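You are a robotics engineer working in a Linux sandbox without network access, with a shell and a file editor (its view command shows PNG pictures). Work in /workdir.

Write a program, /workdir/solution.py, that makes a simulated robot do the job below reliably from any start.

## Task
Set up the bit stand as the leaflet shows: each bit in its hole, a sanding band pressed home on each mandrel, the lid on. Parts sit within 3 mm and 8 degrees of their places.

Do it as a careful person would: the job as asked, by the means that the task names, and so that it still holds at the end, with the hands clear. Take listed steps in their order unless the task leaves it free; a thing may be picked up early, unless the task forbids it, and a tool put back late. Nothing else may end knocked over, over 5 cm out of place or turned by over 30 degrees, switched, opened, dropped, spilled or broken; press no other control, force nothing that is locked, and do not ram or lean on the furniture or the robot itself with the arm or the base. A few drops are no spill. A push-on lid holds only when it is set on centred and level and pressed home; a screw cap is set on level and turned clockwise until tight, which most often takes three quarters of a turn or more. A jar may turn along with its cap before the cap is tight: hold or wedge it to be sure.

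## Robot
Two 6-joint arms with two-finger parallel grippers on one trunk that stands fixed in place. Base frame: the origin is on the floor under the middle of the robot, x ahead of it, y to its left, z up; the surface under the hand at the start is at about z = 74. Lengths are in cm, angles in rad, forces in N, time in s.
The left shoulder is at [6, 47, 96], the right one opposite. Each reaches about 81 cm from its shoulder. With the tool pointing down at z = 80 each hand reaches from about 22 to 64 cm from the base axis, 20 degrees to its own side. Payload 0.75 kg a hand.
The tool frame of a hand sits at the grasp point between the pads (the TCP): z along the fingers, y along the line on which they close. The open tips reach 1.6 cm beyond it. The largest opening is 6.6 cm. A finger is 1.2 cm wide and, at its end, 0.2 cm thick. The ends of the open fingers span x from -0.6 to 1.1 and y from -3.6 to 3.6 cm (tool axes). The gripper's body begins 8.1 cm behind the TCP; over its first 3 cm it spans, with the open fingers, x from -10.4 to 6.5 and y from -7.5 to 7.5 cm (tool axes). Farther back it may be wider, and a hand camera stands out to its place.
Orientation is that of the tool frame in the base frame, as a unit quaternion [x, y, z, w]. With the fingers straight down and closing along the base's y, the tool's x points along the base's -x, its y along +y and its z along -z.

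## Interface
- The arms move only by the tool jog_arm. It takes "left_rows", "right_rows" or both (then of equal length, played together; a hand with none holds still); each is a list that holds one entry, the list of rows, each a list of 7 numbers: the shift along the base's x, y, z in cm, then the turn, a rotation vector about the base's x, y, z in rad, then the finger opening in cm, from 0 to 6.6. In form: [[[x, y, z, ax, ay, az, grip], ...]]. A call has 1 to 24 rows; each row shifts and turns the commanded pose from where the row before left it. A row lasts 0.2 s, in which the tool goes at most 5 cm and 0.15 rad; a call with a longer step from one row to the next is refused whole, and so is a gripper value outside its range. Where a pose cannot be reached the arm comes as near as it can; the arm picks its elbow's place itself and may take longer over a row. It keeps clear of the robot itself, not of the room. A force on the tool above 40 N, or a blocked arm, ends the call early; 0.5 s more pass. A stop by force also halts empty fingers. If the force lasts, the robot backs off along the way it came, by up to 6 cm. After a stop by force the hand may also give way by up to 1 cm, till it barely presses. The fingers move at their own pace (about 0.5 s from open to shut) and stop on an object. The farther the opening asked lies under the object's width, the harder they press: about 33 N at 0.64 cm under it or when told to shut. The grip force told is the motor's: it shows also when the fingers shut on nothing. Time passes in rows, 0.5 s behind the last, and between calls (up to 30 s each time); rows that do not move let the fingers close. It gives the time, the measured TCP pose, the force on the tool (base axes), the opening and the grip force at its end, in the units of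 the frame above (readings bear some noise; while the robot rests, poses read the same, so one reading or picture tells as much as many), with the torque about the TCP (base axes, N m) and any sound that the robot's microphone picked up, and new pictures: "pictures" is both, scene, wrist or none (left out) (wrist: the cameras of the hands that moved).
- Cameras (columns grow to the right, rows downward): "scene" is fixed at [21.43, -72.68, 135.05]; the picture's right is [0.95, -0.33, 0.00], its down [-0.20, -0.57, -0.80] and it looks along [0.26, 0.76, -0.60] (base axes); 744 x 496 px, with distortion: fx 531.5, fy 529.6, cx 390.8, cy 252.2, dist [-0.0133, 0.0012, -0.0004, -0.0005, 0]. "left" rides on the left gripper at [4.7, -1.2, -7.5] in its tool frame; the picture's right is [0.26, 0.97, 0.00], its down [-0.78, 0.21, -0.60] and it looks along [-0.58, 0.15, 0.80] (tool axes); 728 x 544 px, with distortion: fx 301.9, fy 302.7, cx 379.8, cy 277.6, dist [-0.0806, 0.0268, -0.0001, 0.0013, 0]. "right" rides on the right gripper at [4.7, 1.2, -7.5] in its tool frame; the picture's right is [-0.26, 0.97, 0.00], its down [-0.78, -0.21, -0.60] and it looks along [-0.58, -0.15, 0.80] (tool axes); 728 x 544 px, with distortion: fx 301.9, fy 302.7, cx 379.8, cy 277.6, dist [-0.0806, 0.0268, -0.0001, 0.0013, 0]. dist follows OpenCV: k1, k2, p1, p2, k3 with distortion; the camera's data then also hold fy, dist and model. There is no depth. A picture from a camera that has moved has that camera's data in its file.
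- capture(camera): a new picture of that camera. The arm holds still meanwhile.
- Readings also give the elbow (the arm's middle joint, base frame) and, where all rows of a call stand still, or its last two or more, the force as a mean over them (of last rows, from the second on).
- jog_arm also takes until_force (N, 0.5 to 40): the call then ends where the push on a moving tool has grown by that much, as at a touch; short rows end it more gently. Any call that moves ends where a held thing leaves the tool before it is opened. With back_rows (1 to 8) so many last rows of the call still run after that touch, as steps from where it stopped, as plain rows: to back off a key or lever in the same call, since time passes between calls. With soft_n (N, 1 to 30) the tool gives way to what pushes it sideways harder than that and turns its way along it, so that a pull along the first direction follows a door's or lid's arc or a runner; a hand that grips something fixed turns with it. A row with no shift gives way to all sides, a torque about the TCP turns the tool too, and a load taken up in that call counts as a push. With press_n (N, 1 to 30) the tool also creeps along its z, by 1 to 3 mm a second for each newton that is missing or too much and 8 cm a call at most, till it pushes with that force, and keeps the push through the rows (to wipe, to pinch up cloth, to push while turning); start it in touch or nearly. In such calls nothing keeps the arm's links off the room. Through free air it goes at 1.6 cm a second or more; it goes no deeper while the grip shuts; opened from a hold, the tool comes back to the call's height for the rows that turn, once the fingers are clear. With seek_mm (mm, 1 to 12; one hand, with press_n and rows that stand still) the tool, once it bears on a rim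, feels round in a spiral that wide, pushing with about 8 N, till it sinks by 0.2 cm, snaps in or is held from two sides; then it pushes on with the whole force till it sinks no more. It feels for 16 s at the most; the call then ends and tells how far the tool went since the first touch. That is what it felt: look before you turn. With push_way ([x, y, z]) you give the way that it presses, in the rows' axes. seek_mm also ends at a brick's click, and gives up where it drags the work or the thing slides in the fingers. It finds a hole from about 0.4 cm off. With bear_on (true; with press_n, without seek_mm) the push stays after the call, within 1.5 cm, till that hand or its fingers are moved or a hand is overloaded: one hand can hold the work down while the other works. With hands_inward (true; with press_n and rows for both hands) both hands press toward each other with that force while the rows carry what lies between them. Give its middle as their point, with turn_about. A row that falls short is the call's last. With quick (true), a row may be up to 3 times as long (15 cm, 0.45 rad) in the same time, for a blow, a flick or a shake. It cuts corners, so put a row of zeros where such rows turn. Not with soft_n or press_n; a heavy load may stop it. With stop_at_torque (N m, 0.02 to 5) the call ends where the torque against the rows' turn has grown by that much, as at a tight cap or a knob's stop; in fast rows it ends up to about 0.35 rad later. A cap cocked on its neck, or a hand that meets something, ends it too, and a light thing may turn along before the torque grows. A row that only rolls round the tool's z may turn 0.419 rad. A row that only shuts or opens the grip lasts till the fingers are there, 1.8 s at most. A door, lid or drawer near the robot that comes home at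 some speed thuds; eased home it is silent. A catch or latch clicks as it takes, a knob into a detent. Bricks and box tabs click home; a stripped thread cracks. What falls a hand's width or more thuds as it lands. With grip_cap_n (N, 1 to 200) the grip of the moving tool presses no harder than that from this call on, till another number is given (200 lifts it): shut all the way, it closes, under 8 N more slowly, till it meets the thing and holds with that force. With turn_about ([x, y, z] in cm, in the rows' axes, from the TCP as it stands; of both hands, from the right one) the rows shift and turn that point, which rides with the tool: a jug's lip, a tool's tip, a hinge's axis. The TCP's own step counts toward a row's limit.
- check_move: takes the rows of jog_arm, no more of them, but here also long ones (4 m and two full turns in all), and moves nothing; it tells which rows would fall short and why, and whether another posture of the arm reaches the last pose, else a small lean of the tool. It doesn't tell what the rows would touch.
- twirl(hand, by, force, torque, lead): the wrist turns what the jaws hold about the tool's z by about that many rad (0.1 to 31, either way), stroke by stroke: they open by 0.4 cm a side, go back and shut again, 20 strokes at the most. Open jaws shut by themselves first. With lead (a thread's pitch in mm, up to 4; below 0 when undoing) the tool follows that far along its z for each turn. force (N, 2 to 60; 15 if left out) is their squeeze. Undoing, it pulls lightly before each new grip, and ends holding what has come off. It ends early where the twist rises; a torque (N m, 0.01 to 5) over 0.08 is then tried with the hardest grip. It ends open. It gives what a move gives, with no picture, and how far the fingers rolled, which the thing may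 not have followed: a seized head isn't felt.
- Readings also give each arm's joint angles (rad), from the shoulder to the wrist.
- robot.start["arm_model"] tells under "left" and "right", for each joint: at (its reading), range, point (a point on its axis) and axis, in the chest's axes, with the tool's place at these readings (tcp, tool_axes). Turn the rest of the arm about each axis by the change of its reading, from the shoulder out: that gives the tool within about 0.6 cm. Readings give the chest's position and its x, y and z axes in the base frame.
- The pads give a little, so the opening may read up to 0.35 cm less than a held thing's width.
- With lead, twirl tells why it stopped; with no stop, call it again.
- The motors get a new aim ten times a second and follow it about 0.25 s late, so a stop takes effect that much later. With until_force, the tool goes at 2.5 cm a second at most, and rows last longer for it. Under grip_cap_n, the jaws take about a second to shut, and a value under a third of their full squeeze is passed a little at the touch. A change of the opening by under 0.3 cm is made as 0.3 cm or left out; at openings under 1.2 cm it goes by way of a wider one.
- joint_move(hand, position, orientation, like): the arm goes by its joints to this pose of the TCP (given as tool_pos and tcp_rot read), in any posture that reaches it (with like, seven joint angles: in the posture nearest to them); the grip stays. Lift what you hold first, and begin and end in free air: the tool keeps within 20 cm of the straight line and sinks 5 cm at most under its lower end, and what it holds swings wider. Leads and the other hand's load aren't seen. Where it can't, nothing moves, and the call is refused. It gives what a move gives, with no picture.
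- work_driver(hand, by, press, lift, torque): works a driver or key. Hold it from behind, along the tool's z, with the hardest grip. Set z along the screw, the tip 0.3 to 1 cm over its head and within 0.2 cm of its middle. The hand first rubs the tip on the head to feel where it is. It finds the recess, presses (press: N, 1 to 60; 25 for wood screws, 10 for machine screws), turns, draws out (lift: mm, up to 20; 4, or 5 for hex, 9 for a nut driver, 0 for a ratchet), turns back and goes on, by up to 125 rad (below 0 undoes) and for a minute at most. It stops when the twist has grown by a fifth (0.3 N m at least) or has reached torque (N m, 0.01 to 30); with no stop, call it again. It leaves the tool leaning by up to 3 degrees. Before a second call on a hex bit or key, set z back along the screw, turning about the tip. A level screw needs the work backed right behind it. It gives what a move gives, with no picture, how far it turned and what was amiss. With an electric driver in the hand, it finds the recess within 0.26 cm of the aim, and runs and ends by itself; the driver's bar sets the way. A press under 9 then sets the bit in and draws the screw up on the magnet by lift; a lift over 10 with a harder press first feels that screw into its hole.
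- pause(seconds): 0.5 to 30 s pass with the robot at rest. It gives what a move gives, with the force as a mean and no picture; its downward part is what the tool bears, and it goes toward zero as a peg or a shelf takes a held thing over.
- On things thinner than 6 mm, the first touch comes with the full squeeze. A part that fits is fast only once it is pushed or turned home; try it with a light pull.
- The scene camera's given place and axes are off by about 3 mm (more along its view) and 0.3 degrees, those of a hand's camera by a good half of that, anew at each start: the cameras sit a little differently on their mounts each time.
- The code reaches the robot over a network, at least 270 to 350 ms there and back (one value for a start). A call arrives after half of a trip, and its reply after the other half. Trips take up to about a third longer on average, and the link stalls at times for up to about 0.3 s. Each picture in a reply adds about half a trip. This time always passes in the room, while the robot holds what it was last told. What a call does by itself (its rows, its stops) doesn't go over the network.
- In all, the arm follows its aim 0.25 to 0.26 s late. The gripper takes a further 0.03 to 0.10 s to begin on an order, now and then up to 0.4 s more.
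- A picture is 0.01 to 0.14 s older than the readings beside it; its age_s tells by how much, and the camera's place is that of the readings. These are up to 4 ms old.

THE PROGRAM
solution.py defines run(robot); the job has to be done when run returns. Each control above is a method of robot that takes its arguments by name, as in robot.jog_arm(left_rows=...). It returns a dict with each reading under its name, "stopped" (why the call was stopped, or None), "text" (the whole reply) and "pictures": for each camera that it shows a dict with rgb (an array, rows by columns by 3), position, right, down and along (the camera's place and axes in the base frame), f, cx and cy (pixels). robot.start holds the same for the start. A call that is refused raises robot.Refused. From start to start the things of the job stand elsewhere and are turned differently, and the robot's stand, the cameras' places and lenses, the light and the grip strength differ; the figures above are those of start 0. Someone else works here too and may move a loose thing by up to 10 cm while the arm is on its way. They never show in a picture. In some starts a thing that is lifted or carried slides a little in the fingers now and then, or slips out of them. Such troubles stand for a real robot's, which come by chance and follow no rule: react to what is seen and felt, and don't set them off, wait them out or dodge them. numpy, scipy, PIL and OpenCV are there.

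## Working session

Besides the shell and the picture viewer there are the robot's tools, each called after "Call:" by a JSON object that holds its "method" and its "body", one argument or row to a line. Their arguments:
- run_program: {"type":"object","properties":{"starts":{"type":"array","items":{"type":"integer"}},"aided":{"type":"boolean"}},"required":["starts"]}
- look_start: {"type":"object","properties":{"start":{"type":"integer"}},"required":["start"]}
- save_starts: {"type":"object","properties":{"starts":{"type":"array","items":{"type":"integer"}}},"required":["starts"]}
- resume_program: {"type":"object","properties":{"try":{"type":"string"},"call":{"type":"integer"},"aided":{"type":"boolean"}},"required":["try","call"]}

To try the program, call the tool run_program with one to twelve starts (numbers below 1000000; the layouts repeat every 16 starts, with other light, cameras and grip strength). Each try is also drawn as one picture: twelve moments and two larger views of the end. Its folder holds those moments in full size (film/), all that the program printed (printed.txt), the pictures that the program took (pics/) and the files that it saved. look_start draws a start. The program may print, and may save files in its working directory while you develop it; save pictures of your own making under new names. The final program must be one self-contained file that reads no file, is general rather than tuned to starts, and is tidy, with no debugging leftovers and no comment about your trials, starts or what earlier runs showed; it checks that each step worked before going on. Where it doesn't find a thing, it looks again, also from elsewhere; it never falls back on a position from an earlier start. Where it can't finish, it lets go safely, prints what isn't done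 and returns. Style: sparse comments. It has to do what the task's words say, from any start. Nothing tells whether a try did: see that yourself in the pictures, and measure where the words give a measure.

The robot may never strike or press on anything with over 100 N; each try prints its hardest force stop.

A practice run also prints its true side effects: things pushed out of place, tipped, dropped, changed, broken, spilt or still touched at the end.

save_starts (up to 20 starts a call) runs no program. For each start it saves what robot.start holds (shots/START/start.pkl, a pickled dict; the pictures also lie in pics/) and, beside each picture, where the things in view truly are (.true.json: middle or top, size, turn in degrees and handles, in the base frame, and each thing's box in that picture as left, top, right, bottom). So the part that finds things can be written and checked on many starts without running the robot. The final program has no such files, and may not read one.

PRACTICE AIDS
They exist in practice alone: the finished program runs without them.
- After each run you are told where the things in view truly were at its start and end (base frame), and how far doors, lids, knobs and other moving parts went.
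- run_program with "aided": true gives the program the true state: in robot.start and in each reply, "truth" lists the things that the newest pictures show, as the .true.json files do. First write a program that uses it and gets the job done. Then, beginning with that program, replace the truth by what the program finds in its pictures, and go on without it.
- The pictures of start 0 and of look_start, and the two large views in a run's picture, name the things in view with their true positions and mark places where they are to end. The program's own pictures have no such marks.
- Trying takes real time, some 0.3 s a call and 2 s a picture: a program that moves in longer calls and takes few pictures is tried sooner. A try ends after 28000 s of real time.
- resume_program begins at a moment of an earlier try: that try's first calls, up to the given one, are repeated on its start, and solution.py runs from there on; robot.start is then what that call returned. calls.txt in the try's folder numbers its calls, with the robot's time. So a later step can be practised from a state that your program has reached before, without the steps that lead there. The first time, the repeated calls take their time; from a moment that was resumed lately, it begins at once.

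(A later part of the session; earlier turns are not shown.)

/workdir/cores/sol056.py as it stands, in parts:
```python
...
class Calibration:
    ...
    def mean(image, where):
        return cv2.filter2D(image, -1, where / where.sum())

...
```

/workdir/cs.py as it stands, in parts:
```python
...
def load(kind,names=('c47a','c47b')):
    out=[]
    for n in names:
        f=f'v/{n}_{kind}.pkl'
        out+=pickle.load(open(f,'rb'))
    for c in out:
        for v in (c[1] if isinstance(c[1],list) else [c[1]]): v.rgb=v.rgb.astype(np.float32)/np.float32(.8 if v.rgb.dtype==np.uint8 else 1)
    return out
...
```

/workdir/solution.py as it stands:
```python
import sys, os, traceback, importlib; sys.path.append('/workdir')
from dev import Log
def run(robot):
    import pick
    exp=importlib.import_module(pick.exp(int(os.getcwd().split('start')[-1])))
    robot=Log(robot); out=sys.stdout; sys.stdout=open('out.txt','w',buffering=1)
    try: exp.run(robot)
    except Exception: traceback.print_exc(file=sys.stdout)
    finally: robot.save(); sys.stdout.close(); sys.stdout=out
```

Call:
{"method": "run_program", "body": {
  "starts": [75,89,90,91,84,85,87,92],
  "aided": true
}}

```text
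start 75: the program ran to its end; ended at 2208 s after 1544 calls; force stops 0; side effects: none; picture: runs/065_start75/film.png
truly, at the start (base frame, cm): bit stand base middle [46.8, 11.3, 75.3], turned -92.0 degrees; ceramic flame bit middle [53.0, 29.8, 77.1], turned -81.0 degrees; carbide barrel bit middle [47.9, 36.3, 77.0], turned -81.0 degrees; silicone polisher bit middle [49.6, 25.6, 77.2], turned -81.0 degrees; nylon brush bit middle [52.4, 33.4, 77.1], turned -81.0 degrees; band mandrel middle [48.5, 32.7, 77.0], turned -81.0 degrees; band mandrel middle [49.1, 29.2, 77.0], turned -81.0 degrees; band mandrel middle [51.9, 36.9, 77.0], turned -81.0 degrees; band mandrel middle [53.6, 26.2, 77.0], turned -81.0 degrees; bit stand lid middle [53.2, -27.9, 77.7], turned 77.0 degrees; brown sanding band middle [50.3, -6.4, 74.4], turned -155.0 degrees; yellow sanding band middle [55.5, 13.3, 74.4], turned 96.0 degrees; pink sanding band middle [46.9, -6.3, 74.4], turned -55.0 degrees; blue sanding band middle [45.5, -12.9, 74.4], turned -23.0 degrees; bit board middle [50.8, 31.2, 75.2], turned -81.0 degrees; band board middle [48.7, -26.3, 74.6], turned -89.0 degrees
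truly, at the end (base frame, cm): bit stand base middle [46.8, 11.3, 75.3], turned -92.0 degrees; ceramic flame bit middle [53.6, 30.9, 77.1], turned -96.0 degrees; carbide barrel bit middle [50.0, 38.3, 77.0], turned -116.0 degrees; silicone polisher bit middle [49.4, 27.5, 77.1], turned -100.0 degrees; nylon brush bit middle [53.7, 34.6, 77.1], turned -85.0 degrees; band mandrel middle [49.8, 34.7, 77.0], turned -116.0 degrees; band mandrel middle [49.6, 31.1, 77.0], turned -104.0 degrees; band mandrel middle [54.0, 38.1, 77.0], turned -87.0 degrees; band mandrel middle [53.4, 27.4, 77.0], turned -86.0 degrees; bit stand lid middle [53.2, -27.9, 77.7], turned 77.0 degrees; brown sanding band middle [50.3, -6.4, 74.4], turned -155.0 degrees; yellow sanding band middle [55.5, 13.3, 74.4], turned 96.0 degrees; pink sanding band middle [46.9, -6.3, 74.4], turned -55.0 degrees; blue sanding band middle [45.5, -12.9, 74.4], turned -23.0 degrees; bit board middle [51.7, 32.8, 75.2], turned -93.0 degrees; band board middle [48.7, -26.3, 74.6], turned -89.0 degrees

start 89: the program ran to its end; ended at 2136 s after 1558 calls; force stops 1, the hardest at 40 N; side effects: none; picture: runs/065_start89/film.png
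truly, at the start (base frame, cm): bit stand base middle [51.7, 1.0, 75.3], turned -164.0 degrees; ceramic flame bit middle [52.8, 24.9, 77.1], turned -92.0 degrees; carbide barrel bit middle [49.0, 32.2, 77.0], turned -92.0 degrees; silicone polisher bit middle [48.6, 21.4, 77.2], turned -92.0 degrees; nylon brush bit middle [52.9, 28.5, 77.1], turned -92.0 degrees; band mandrel middle [48.9, 28.6, 77.0], turned -92.0 degrees; band mandrel middle [48.8, 25.0, 77.0], turned -92.0 degrees; band mandrel middle [53.0, 32.1, 77.0], turned -92.0 degrees; band mandrel middle [52.7, 21.3, 77.0], turned -92.0 degrees; bit stand lid middle [53.6, -27.5, 77.7], turned -89.0 degrees; brown sanding band middle [60.0, -14.3, 74.4], turned 28.0 degrees; yellow sanding band middle [40.6, 16.8, 74.4], turned 99.0 degrees; pink sanding band middle [63.3, -33.2, 74.4], turned 139.0 degrees; blue sanding band middle [55.2, -8.6, 74.4], turned 145.0 degrees; bit board middle [50.8, 26.7, 75.2], turned -92.0 degrees; band board middle [50.6, -27.5, 74.6], turned -89.0 degrees
truly, at the end (base frame, cm): bit stand base middle [51.7, 1.0, 75.3], turned -164.0 degrees; ceramic flame bit middle [53.3, 22.5, 77.1], turned -128.0 degrees; carbide barrel bit middle [51.2, 30.8, 76.9], turned -102.0 degrees; silicone polisher bit middle [48.5, 20.1, 77.1], turned -113.0 degrees; nylon brush bit middle [54.3, 26.0, 77.1], turned -114.0 degrees; band mandrel middle [50.5, 27.1, 77.0], turned -103.0 degrees; band mandrel middle [49.5, 23.6, 77.0], turned -113.0 degrees; band mandrel middle [55.3, 29.4, 77.0], turned -98.0 degrees; band mandrel middle [52.3, 19.1, 77.0], turned -132.0 degrees; bit stand lid middle [53.6, -27.5, 77.7], turned -89.0 degrees; brown sanding band middle [60.0, -14.3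, 74.4], turned 28.0 degrees; yellow sanding band middle [40.6, 16.8, 74.4], turned 99.0 degrees; pink sanding band middle [63.3, -33.2, 74.4], turned 139.0 degrees; blue sanding band middle [55.2, -8.6, 74.4], turned 145.0 degrees; bit board middle [51.9, 24.8, 75.2], turned -106.0 degrees; band board middle [50.6, -27.5, 74.6], turned -89.0 degrees

start 90: the program ran to its end; ended at 2927 s after 2198 calls; force stops 0; side effects: none; picture: runs/065_start90/film.png
truly, at the start (base frame, cm): bit stand base middle [51.6, 4.3, 75.3], turned 58.0 degrees; ceramic flame bit middle [52.3, 25.6, 77.1], turned -89.0 degrees; silicone polisher bit middle [48.3, 22.0, 77.2], turned -89.0 degrees; nylon brush bit middle [52.2, 29.3, 77.1], turned -89.0 degrees; band mandrel middle [48.2, 29.1, 77.0], turned -89.0 degrees; band mandrel middle [48.3, 25.5, 77.0], turned -89.0 degrees; band mandrel middle [52.1, 32.8, 77.0], turned -89.0 degrees; band mandrel middle [52.4, 22.0, 77.0], turned -89.0 degrees; bit stand lid middle [47.1, -33.0, 77.6], turned 179.0 degrees; brown sanding band middle [42.1, -11.3, 74.4], turned 123.0 degrees; yellow sanding band middle [37.8, -18.7, 74.4], turned -124.0 degrees; pink sanding band middle [57.2, -7.3, 74.4], turned -80.0 degrees; blue sanding band middle [41.0, -2.6, 74.4], turned -77.0 degrees; bit board middle [50.3, 27.4, 75.2], turned -89.0 degrees; band board middle [52.2, -26.8, 74.6], turned -94.0 degrees; bit stand leaflet middle [74.2, 4.6, 87.3], turned -93.0 degrees
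truly, at the end (base frame, cm): bit stand base middle [51.6, 4.3, 75.3], turned 58.0 degrees; ceramic flame bit middle [53.6, 24.2, 77.1], turned -81.0 degrees; carbide barrel bit middle [48.2, 30.4, 77.0], turned -101.0 degrees; silicone polisher bit middle [50.4, 19.9, 77.2], turned -71.0 degrees; nylon brush bit middle [52.8, 27.7, 77.1], turned -73.0 degrees; band mandrel middle [48.9, 26.9, 77.0], turned -66.0 degrees; band mandrel middle [49.7, 23.3, 77.0], turned -71.0 degrees; band mandrel middle [52.1, 31.2, 77.0], turned -68.0 degrees; band mandrel middle [54.3, 20.7, 77.0], turned -66.0 degrees; bit stand lid middle [47.1, -33.0, 77.6], turned 179.0 degrees; brown sanding band middle [42.1, -11.3, 74.4], turned 123.0 degrees; yellow sanding band middle [37.8, -18.7, 74.4], turned -124.0 degrees; pink sanding band middle [57.2, -7.3, 74.4], turned -80.0 degrees; blue sanding band middle [41.0, -2.6, 74.4], turned -77.0 degrees; bit board middle [51.2, 25.5, 75.2], turned -78.0 degrees; band board middle [52.2, -26.8, 74.6], turned -94.0 degrees

start 91: the program ran to its end; ended at 2242 s after 1558 calls; force stops 0; side effects: none; picture: runs/065_start91/film.png
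truly, at the start (base frame, cm): bit stand base middle [46.8, 11.3, 75.3], turned -92.0 degrees; ceramic flame bit middle [53.0, 29.8, 77.1], turned -81.0 degrees; carbide barrel bit middle [47.9, 36.3, 77.0], turned -81.0 degrees; silicone polisher bit middle [49.6, 25.6, 77.2], turned -81.0 degrees; nylon brush bit middle [52.4, 33.4, 77.1], turned -81.0 degrees; band mandrel middle [48.5, 32.7, 77.0], turned -81.0 degrees; band mandrel middle [49.1, 29.2, 77.0], turned -81.0 degrees; band mandrel middle [51.9, 36.9, 77.0], turned -81.0 degrees; band mandrel middle [53.6, 26.2, 77.0], turned -81.0 degrees; bit stand lid middle [53.2, -27.9, 77.7], turned 77.0 degrees; brown sanding band middle [50.3, -6.4, 74.4], turned -155.0 degrees; yellow sanding band middle [55.5, 13.3, 74.4], turned 96.0 degrees; pink sanding band middle [46.9, -6.3, 74.4], turned -55.0 degrees; blue sanding band middle [45.5, -12.9, 74.4], turned -23.0 degrees; bit board middle [50.8, 31.2, 75.2], turned -81.0 degrees; bit stand leaflet middle [74.1, 9.7, 87.3], turned -97.0 degrees
truly, at the end (base frame, cm): bit stand base middle [46.8, 11.3, 75.3], turned -92.0 degrees; ceramic flame bit middle [55.0, 30.7, 77.1], turned -63.0 degrees; carbide barrel bit middle [51.4, 38.0, 76.9], turned -120.0 degrees; nylon brush bit middle [55.2, 34.1, 77.1], turned -74.0 degrees; band mandrel middle [51.2, 34.6, 77.0], turned -43.0 degrees; band mandrel middle [50.8, 31.0, 77.0], turned -48.0 degrees; band mandrel middle [55.6, 37.6, 77.0], turned -87.0 degrees; band mandrel middle [54.3, 27.0, 77.0], turned -62.0 degrees; bit stand lid middle [53.2, -27.9, 77.7], turned 77.0 degrees; brown sanding band middle [50.3, -6.4, 74.4], turned -155.0 degrees; yellow sanding band middle [55.5, 13.3,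 74.4], turned 96.0 degrees; pink sanding band middle [46.9, -6.3, 74.4], turned -55.0 degrees; blue sanding band middle [45.5, -12.9, 74.4], turned -23.0 degrees; bit board middle [53.0, 32.5, 75.2], turned -97.0 degrees; band board middle [48.7, -26.3, 74.6], turned -89.0 degrees; bit stand leaflet middle [74.1, 9.7, 87.3], turned -97.0 degrees

start 84: the program ran to its end; ended at 3132 s after 2299 calls; force stops 0; side effects: none; picture: runs/065_start84/film.png
truly, at the start (base frame, cm): bit stand base middle [51.6, 6.6, 75.3], turned -157.0 degrees; ceramic flame bit middle [53.8, 29.4, 77.1], turned -104.0 degrees; carbide barrel bit middle [51.6, 37.3, 77.0], turned -104.0 degrees; silicone polisher bit middle [49.0, 26.9, 77.2], turned -104.0 degrees; nylon brush bit middle [54.6, 32.9, 77.1], turned -104.0 degrees; band mandrel middle [50.7, 33.8, 77.0], turned -104.0 degrees; band mandrel middle [49.9, 30.3, 77.0], turned -104.0 degrees; band mandrel middle [55.5, 36.4, 77.0], turned -104.0 degrees; band mandrel middle [52.9, 25.9, 77.0], turned -104.0 degrees; bit stand lid middle [52.2, -27.1, 77.7], turned -91.0 degrees; brown sanding band middle [51.0, -6.4, 74.4], turned 117.0 degrees; yellow sanding band middle [47.1, -12.9, 74.4], turned -86.0 degrees; pink sanding band middle [32.2, -5.5, 74.4], turned -166.0 degrees; blue sanding band middle [36.6, -5.9, 74.4], turned -120.0 degrees; band board middle [49.2, -27.0, 74.6], turned -91.0 degrees; bit board middle [52.3, 31.6, 75.2], turned -104.0 degrees
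truly, at the end (base frame, cm): bit stand base middle [51.6, 6.6, 75.3], turned -157.0 degrees; ceramic flame bit middle [53.5, 30.6, 77.1], turned -132.0 degrees; carbide barrel bit middle [52.2, 38.5, 76.9], turned -18.0 degrees; silicone polisher bit middle [48.4, 28.6, 77.1], turned -89.0 degrees; nylon brush bit middle [54.8, 33.7, 77.1], turned -106.0 degrees; band mandrel middle [51.2, 35.3, 77.0], turned -89.0 degrees; band mandrel middle [49.8, 31.9, 77.0], turned -104.0 degrees; band mandrel middle [56.2, 37.1, 77.0], turned -103.0 degrees; bit stand lid middle [52.2, -27.1, 77.7], turned -91.0 degrees; brown sanding band middle [51.0, -6.4, 74.4], turned 117.0 degrees; yellow sanding band middle [47.1, -12.9, 74.4], turned -86.0 degrees; pink sanding band middle [32.2, -5.5, 74.4], turned -166.0 degrees; blue sanding band middle [36.6, -5.9, 74.4], turned -120.0 degrees; bit board middle [52.3, 32.8, 75.2], turned -112.0 degrees; band board middle [49.2, -27.0, 74.6], turned -91.0 degrees; bit stand leaflet middle [76.8, 9.4, 87.3], turned -93.0 degrees

start 85: the program ran to its end; ended at 3356 s after 2611 calls; force stops 0; side effects: none; picture: runs/065_start85/film.png
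truly, at the start (base frame, cm): bit stand base middle [48.2, 2.4, 75.3], turned -34.0 degrees; ceramic flame bit middle [52.9, 24.8, 77.1], turned -81.0 degrees; carbide barrel bit middle [47.7, 31.3, 77.0], turned -81.0 degrees; silicone polisher bit middle [49.5, 20.7, 77.2], turned -81.0 degrees; nylon brush bit middle [52.2, 28.4, 77.1], turned -81.0 degrees; band mandrel middle [48.3, 27.7, 77.0], turned -81.0 degrees; band mandrel middle [48.9, 24.2, 77.0], turned -81.0 degrees; band mandrel middle [51.7, 31.9, 77.0], turned -81.0 degrees; band mandrel middle [53.5, 21.3, 77.0], turned -81.0 degrees; bit stand lid middle [52.7, -32.0, 77.7], turned -97.0 degrees; brown sanding band middle [35.3, -10.2, 74.4], turned 22.0 degrees; yellow sanding band middle [52.7, -19.7, 75.2], turned 103.0 degrees; pink sanding band middle [42.8, -21.1, 75.2], turned -142.0 degrees; blue sanding band middle [48.8, -11.1, 74.4], turned 46.0 degrees; band board middle [48.8, -27.6, 74.6], turned -85.0 degrees; bit board middle [50.6, 26.3, 75.2], turned -81.0 degrees
truly, at the end (base frame, cm): bit stand base middle [48.2, 2.4, 75.3], turned -34.0 degrees; ceramic flame bit middle [53.1, 22.3, 77.1], turned -25.0 degrees; carbide barrel bit middle [49.0, 29.4, 77.0], turned -127.0 degrees; silicone polisher bit middle [49.0, 18.5, 77.2], turned 173.0 degrees; nylon brush bit middle [53.0, 25.7, 77.1], turned -40.0 degrees; band mandrel middle [49.0, 25.8, 77.0], turned -128.0 degrees; band mandrel middle [49.0, 22.1, 77.0], turned 172.0 degrees; band mandrel middle [53.0, 29.4, 77.0], turned -68.0 degrees; band mandrel middle [53.0, 18.6, 77.0], turned -34.0 degrees; bit stand lid middle [52.7, -32.0, 77.7], turned -97.0 degrees; brown sanding band middle [35.3, -10.2,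 74.4], turned 22.0 degrees; yellow sanding band middle [52.7, -19.7, 75.2], turned 103.0 degrees; pink sanding band middle [42.8, -21.1, 75.2], turned -142.0 degrees; blue sanding band middle [48.8, -11.1, 74.4], turned 46.0 degrees; bit board middle [51.0, 24.0, 75.2], turned -90.0 degrees; band board middle [48.8, -27.6, 74.6], turned -85.0 degrees

start 87: the program ran to its end; ended at 3466 s after 2603 calls; force stops 0; side effects: none; picture: runs/065_start87/film.png
truly, at the start (base frame, cm): bit stand base middle [46.6, 13.7, 75.3], turned 139.0 degrees; ceramic flame bit middle [51.3, 33.9, 77.1], turned -97.0 degrees; carbide barrel bit middle [48.2, 41.5, 77.0], turned -97.0 degrees; silicone polisher bit middle [46.9, 30.8, 77.2], turned -97.0 degrees; nylon brush bit middle [51.7, 37.5, 77.1], turned -97.0 degrees; band mandrel middle [47.7, 37.9, 77.0], turned -97.0 degrees; band mandrel middle [47.3, 34.4, 77.0], turned -97.0 degrees; band mandrel middle [52.1, 41.1, 77.0], turned -97.0 degrees; band mandrel middle [50.9, 30.3, 77.0], turned -97.0 degrees; bit stand lid middle [53.4, -22.2, 77.7], turned -62.0 degrees; brown sanding band middle [58.0, 7.1, 74.4], turned -76.0 degrees; yellow sanding band middle [50.2, -1.1, 74.4], turned -91.0 degrees; pink sanding band middle [50.4, 1.8, 74.4], turned 8.0 degrees; blue sanding band middle [54.5, 0.7, 74.4], turned -159.0 degrees; bit board middle [49.5, 35.9, 75.2], turned -97.0 degrees; band board middle [48.7, -17.1, 74.6], turned -92.0 degrees
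truly, at the end (base frame, cm): bit stand base middle [46.6, 13.7, 75.3], turned 139.0 degrees; ceramic flame bit middle [52.9, 32.5, 77.1], turned -77.0 degrees; carbide barrel bit middle [50.2, 40.4, 77.0], turned -105.0 degrees; silicone polisher bit middle [48.3, 29.8, 77.1], turned -93.0 degrees; nylon brush bit middle [53.6, 36.1, 77.1], turned -103.0 degrees; band mandrel middle [49.6, 36.8, 77.0], turned -92.0 degrees; band mandrel middle [49.0, 33.2, 77.0], turned -88.0 degrees; band mandrel middle [54.3, 39.7, 77.0], turned -107.0 degrees; band mandrel middle [52.3, 29.0, 77.0], turned -108.0 degrees; bit stand lid middle [53.4, -22.2, 77.7], turned -62.0 degrees; brown sanding band middle [58.0, 7.1, 74.4], turned -76.0 degrees; yellow sanding band middle [50.2, -1.1, 74.4], turned -91.0 degrees; pink sanding band middle [50.4, 1.8, 74.4], turned 8.0 degrees; blue sanding band middle [54.5, 0.7, 74.4], turned -159.0 degrees; bit board middle [51.3, 34.7, 75.2], turned -100.0 degrees; bit stand leaflet middle [75.7, 15.2, 87.3], turned -104.0 degrees

start 92: the program ran to its end; ended at 2622 s after 2001 calls; force stops 0; side effects: none; picture: runs/065_start92/film.png
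truly, at the start (base frame, cm): bit stand base middle [51.1, 0.0, 75.3], turned -96.0 degrees; ceramic flame bit middle [51.6, 30.1, 77.1], turned -87.0 degrees; carbide barrel bit middle [47.3, 37.1, 77.0], turned -87.0 degrees; silicone polisher bit middle [47.8, 26.3, 77.2], turned -87.0 degrees; nylon brush bit middle [51.4, 33.7, 77.1], turned -87.0 degrees; band mandrel middle [47.5, 33.5, 77.0], turned -87.0 degrees; band mandrel middle [47.6, 29.9, 77.0], turned -87.0 degrees; band mandrel middle [51.3, 37.3, 77.0], turned -87.0 degrees; band mandrel middle [51.8, 26.5, 77.0], turned -87.0 degrees; bit stand lid middle [55.5, -25.7, 77.7], turned 165.0 degrees; brown sanding band middle [59.7, -4.6, 74.4], turned -137.0 degrees; yellow sanding band middle [54.1, 14.9, 74.4], turned -15.0 degrees; pink sanding band middle [34.8, -31.0, 74.4], turned 125.0 degrees; blue sanding band middle [30.9, -37.9, 74.4], turned -155.0 degrees; band board middle [51.0, -21.8, 74.6], turned -90.0 degrees; bit board middle [49.6, 31.8, 75.2], turned -87.0 degrees
truly, at the end (base frame, cm): bit stand base middle [51.1, 0.0, 75.3], turned -96.0 degrees; ceramic flame bit middle [57.8, 27.2, 77.1], turned -98.0 degrees; carbide barrel bit middle [55.3, 34.9, 77.0], turned -50.0 degrees; silicone polisher bit middle [52.9, 24.4, 77.2], turned -101.0 degrees; nylon brush bit middle [58.4, 30.5, 77.1], turned -95.0 degrees; band mandrel middle [54.5, 31.4, 77.0], turned -133.0 degrees; band mandrel middle [53.7, 27.9, 77.0], turned -128.0 degrees; band mandrel middle [59.2, 34.3, 76.9], turned -93.0 degrees; bit stand lid middle [55.5, -25.7, 77.7], turned 165.0 degrees; brown sanding band middle [59.7, -4.6, 74.4], turned -137.0 degrees; yellow sanding band middle [54.1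, 14.9, 74.4], turned -15.0 degrees; pink sanding band middle [34.8, -31.0, 74.4], turned 125.0 degrees; blue sanding band middle [30.9, -37.9, 74.4], turned -155.0 degrees; bit board middle [56.0, 29.2, 75.2], turned -103.0 degrees; band board middle [51.0, -21.8, 74.6], turned -90.0 degrees; bit stand leaflet middle [76.3, 1.5, 87.3], turned -93.0 degrees
```

```bash
cd /workdir && cp cores/sol056.py solution.py; cat > u36.py <<'E'
import pickle,glob,sys,numpy as np,cv2
np.set_printoptions(precision=2,suppress=True,linewidth=200)
A=[]
for f in sorted(glob.glob(f'runs/{sys.argv[1]}_start*/bench.pkl')):
    prev=None
    for r in pickle.load(open(f,'rb')):
        r['run']=f[5:-10]; r['after']=bool(prev and prev.get('wedged') and prev['kind']==r['kind'] or r['a'] and r['a']['tilt']>3); prev=r
        if r['a'] and r.get('b'): A.append(r)
print(len(A),'styles: time',{s:np.mean([r['t'] for r in A if r['style']==s]).round(1) for s in sorted({r['style'] for r in A})})
bad=lambda r:r['b']['tilt']>3 or abs(r['shift'][1])>0.2
for s in sorted({r['style'] for r in A}):
    line=s+': '
    for lo,hi in ((0,.1),(.1,.22),(.22,.5)):
        B=[r for r in A if r['style']==s and not r['after'] and lo<=abs(r['miss'][1])<hi]
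        line+=f" |{lo}-{hi}| "+' '.join(f"{k[:2]} {sum(bad(r) for r in B if r['kind']==k)}/{sum(r['kind']==k for r in B)}" for k in ('mandrel','flame','carbide'))
    B=[r for r in A if r['style']==s and r['after']]; print(line,' when wedged, stays',sum(map(bad,B)),'/',len(B))
W=[r for r in A if bad(r) and not r['after']]
for r in W[:int(sys.argv[2])]: print(r['run'][-2:],r['kind'][:4],r['style'],r['miss'],r['ws'],'tilt',r['a']['tilt'],r['b']['tilt'],'shift',r['shift'],'mv',r['moved'],r['b']['yaw']-r['a']['yaw'])
T=[]
for r in W[:30]:
    im=cv2.resize((255*(r['crop'][20:150,25:125,::-1]/255.)**0.6).astype(np.uint8),None,fx=1.5,fy=1.5,interpolation=cv2.INTER_CUBIC)[::-1,::-1].copy(); cv2.putText(im,f"{r['style']} {r['miss'][1]:.2f} t{r['b']['tilt']}",(3,14),0,0.5,(0,0,255),1); T.append(im)
while len(T)%10: T.append(0*T[0])
if T: cv2.imwrite('v/a.png',np.vstack([np.hstack(T[k:k+10]) for k in range(0,len(T),10)]))
E
python u36.py 065 0; grep -h "TROUBLE\|Error" runs/065*/out.txt | sort | uniq -c
```

```text
683 styles: time {np.str_('A'): np.float64(3.9), np.str_('B'): np.float64(4.2), np.str_('C'): np.float64(3.9), np.str_('D'): np.float64(5.0)}
A:  |0-0.1| ma 1/32 fl 0/12 ca 2/19 |0.1-0.22| ma 0/21 fl 0/5 ca 0/8 |0.22-0.5| ma 1/30 fl 1/9 ca 1/9  when wedged, stays 3 / 4
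B:  |0-0.1| ma 0/43 fl 0/18 ca 4/17 |0.1-0.22| ma 0/24 fl 0/6 ca 0/13 |0.22-0.5| ma 0/31 fl 0/12 ca 0/12  when wedged, stays 7 / 7
C:  |0-0.1| ma 0/36 fl 1/11 ca 0/16 |0.1-0.22| ma 1/23 fl 1/11 ca 0/13 |0.22-0.5| ma 0/43 fl 0/7 ca 0/14  when wedged, stays 3 / 5
D:  |0-0.1| ma 0/38 fl 2/11 ca 0/17 |0.1-0.22| ma 1/24 fl 1/8 ca 0/16 |0.22-0.5| ma 1/27 fl 0/13 ca 1/11  when wedged, stays 2 / 7
     10 TROUBLE the board has moved
      2 TROUBLE the carbide is not where it was
      3 TROUBLE the fingers do not get round the carbide
      7 TROUBLE the fingers do not get round the mandrel
      1 TROUBLE the flame is not where it was
      2 TROUBLE the mandrel is not where it was
```

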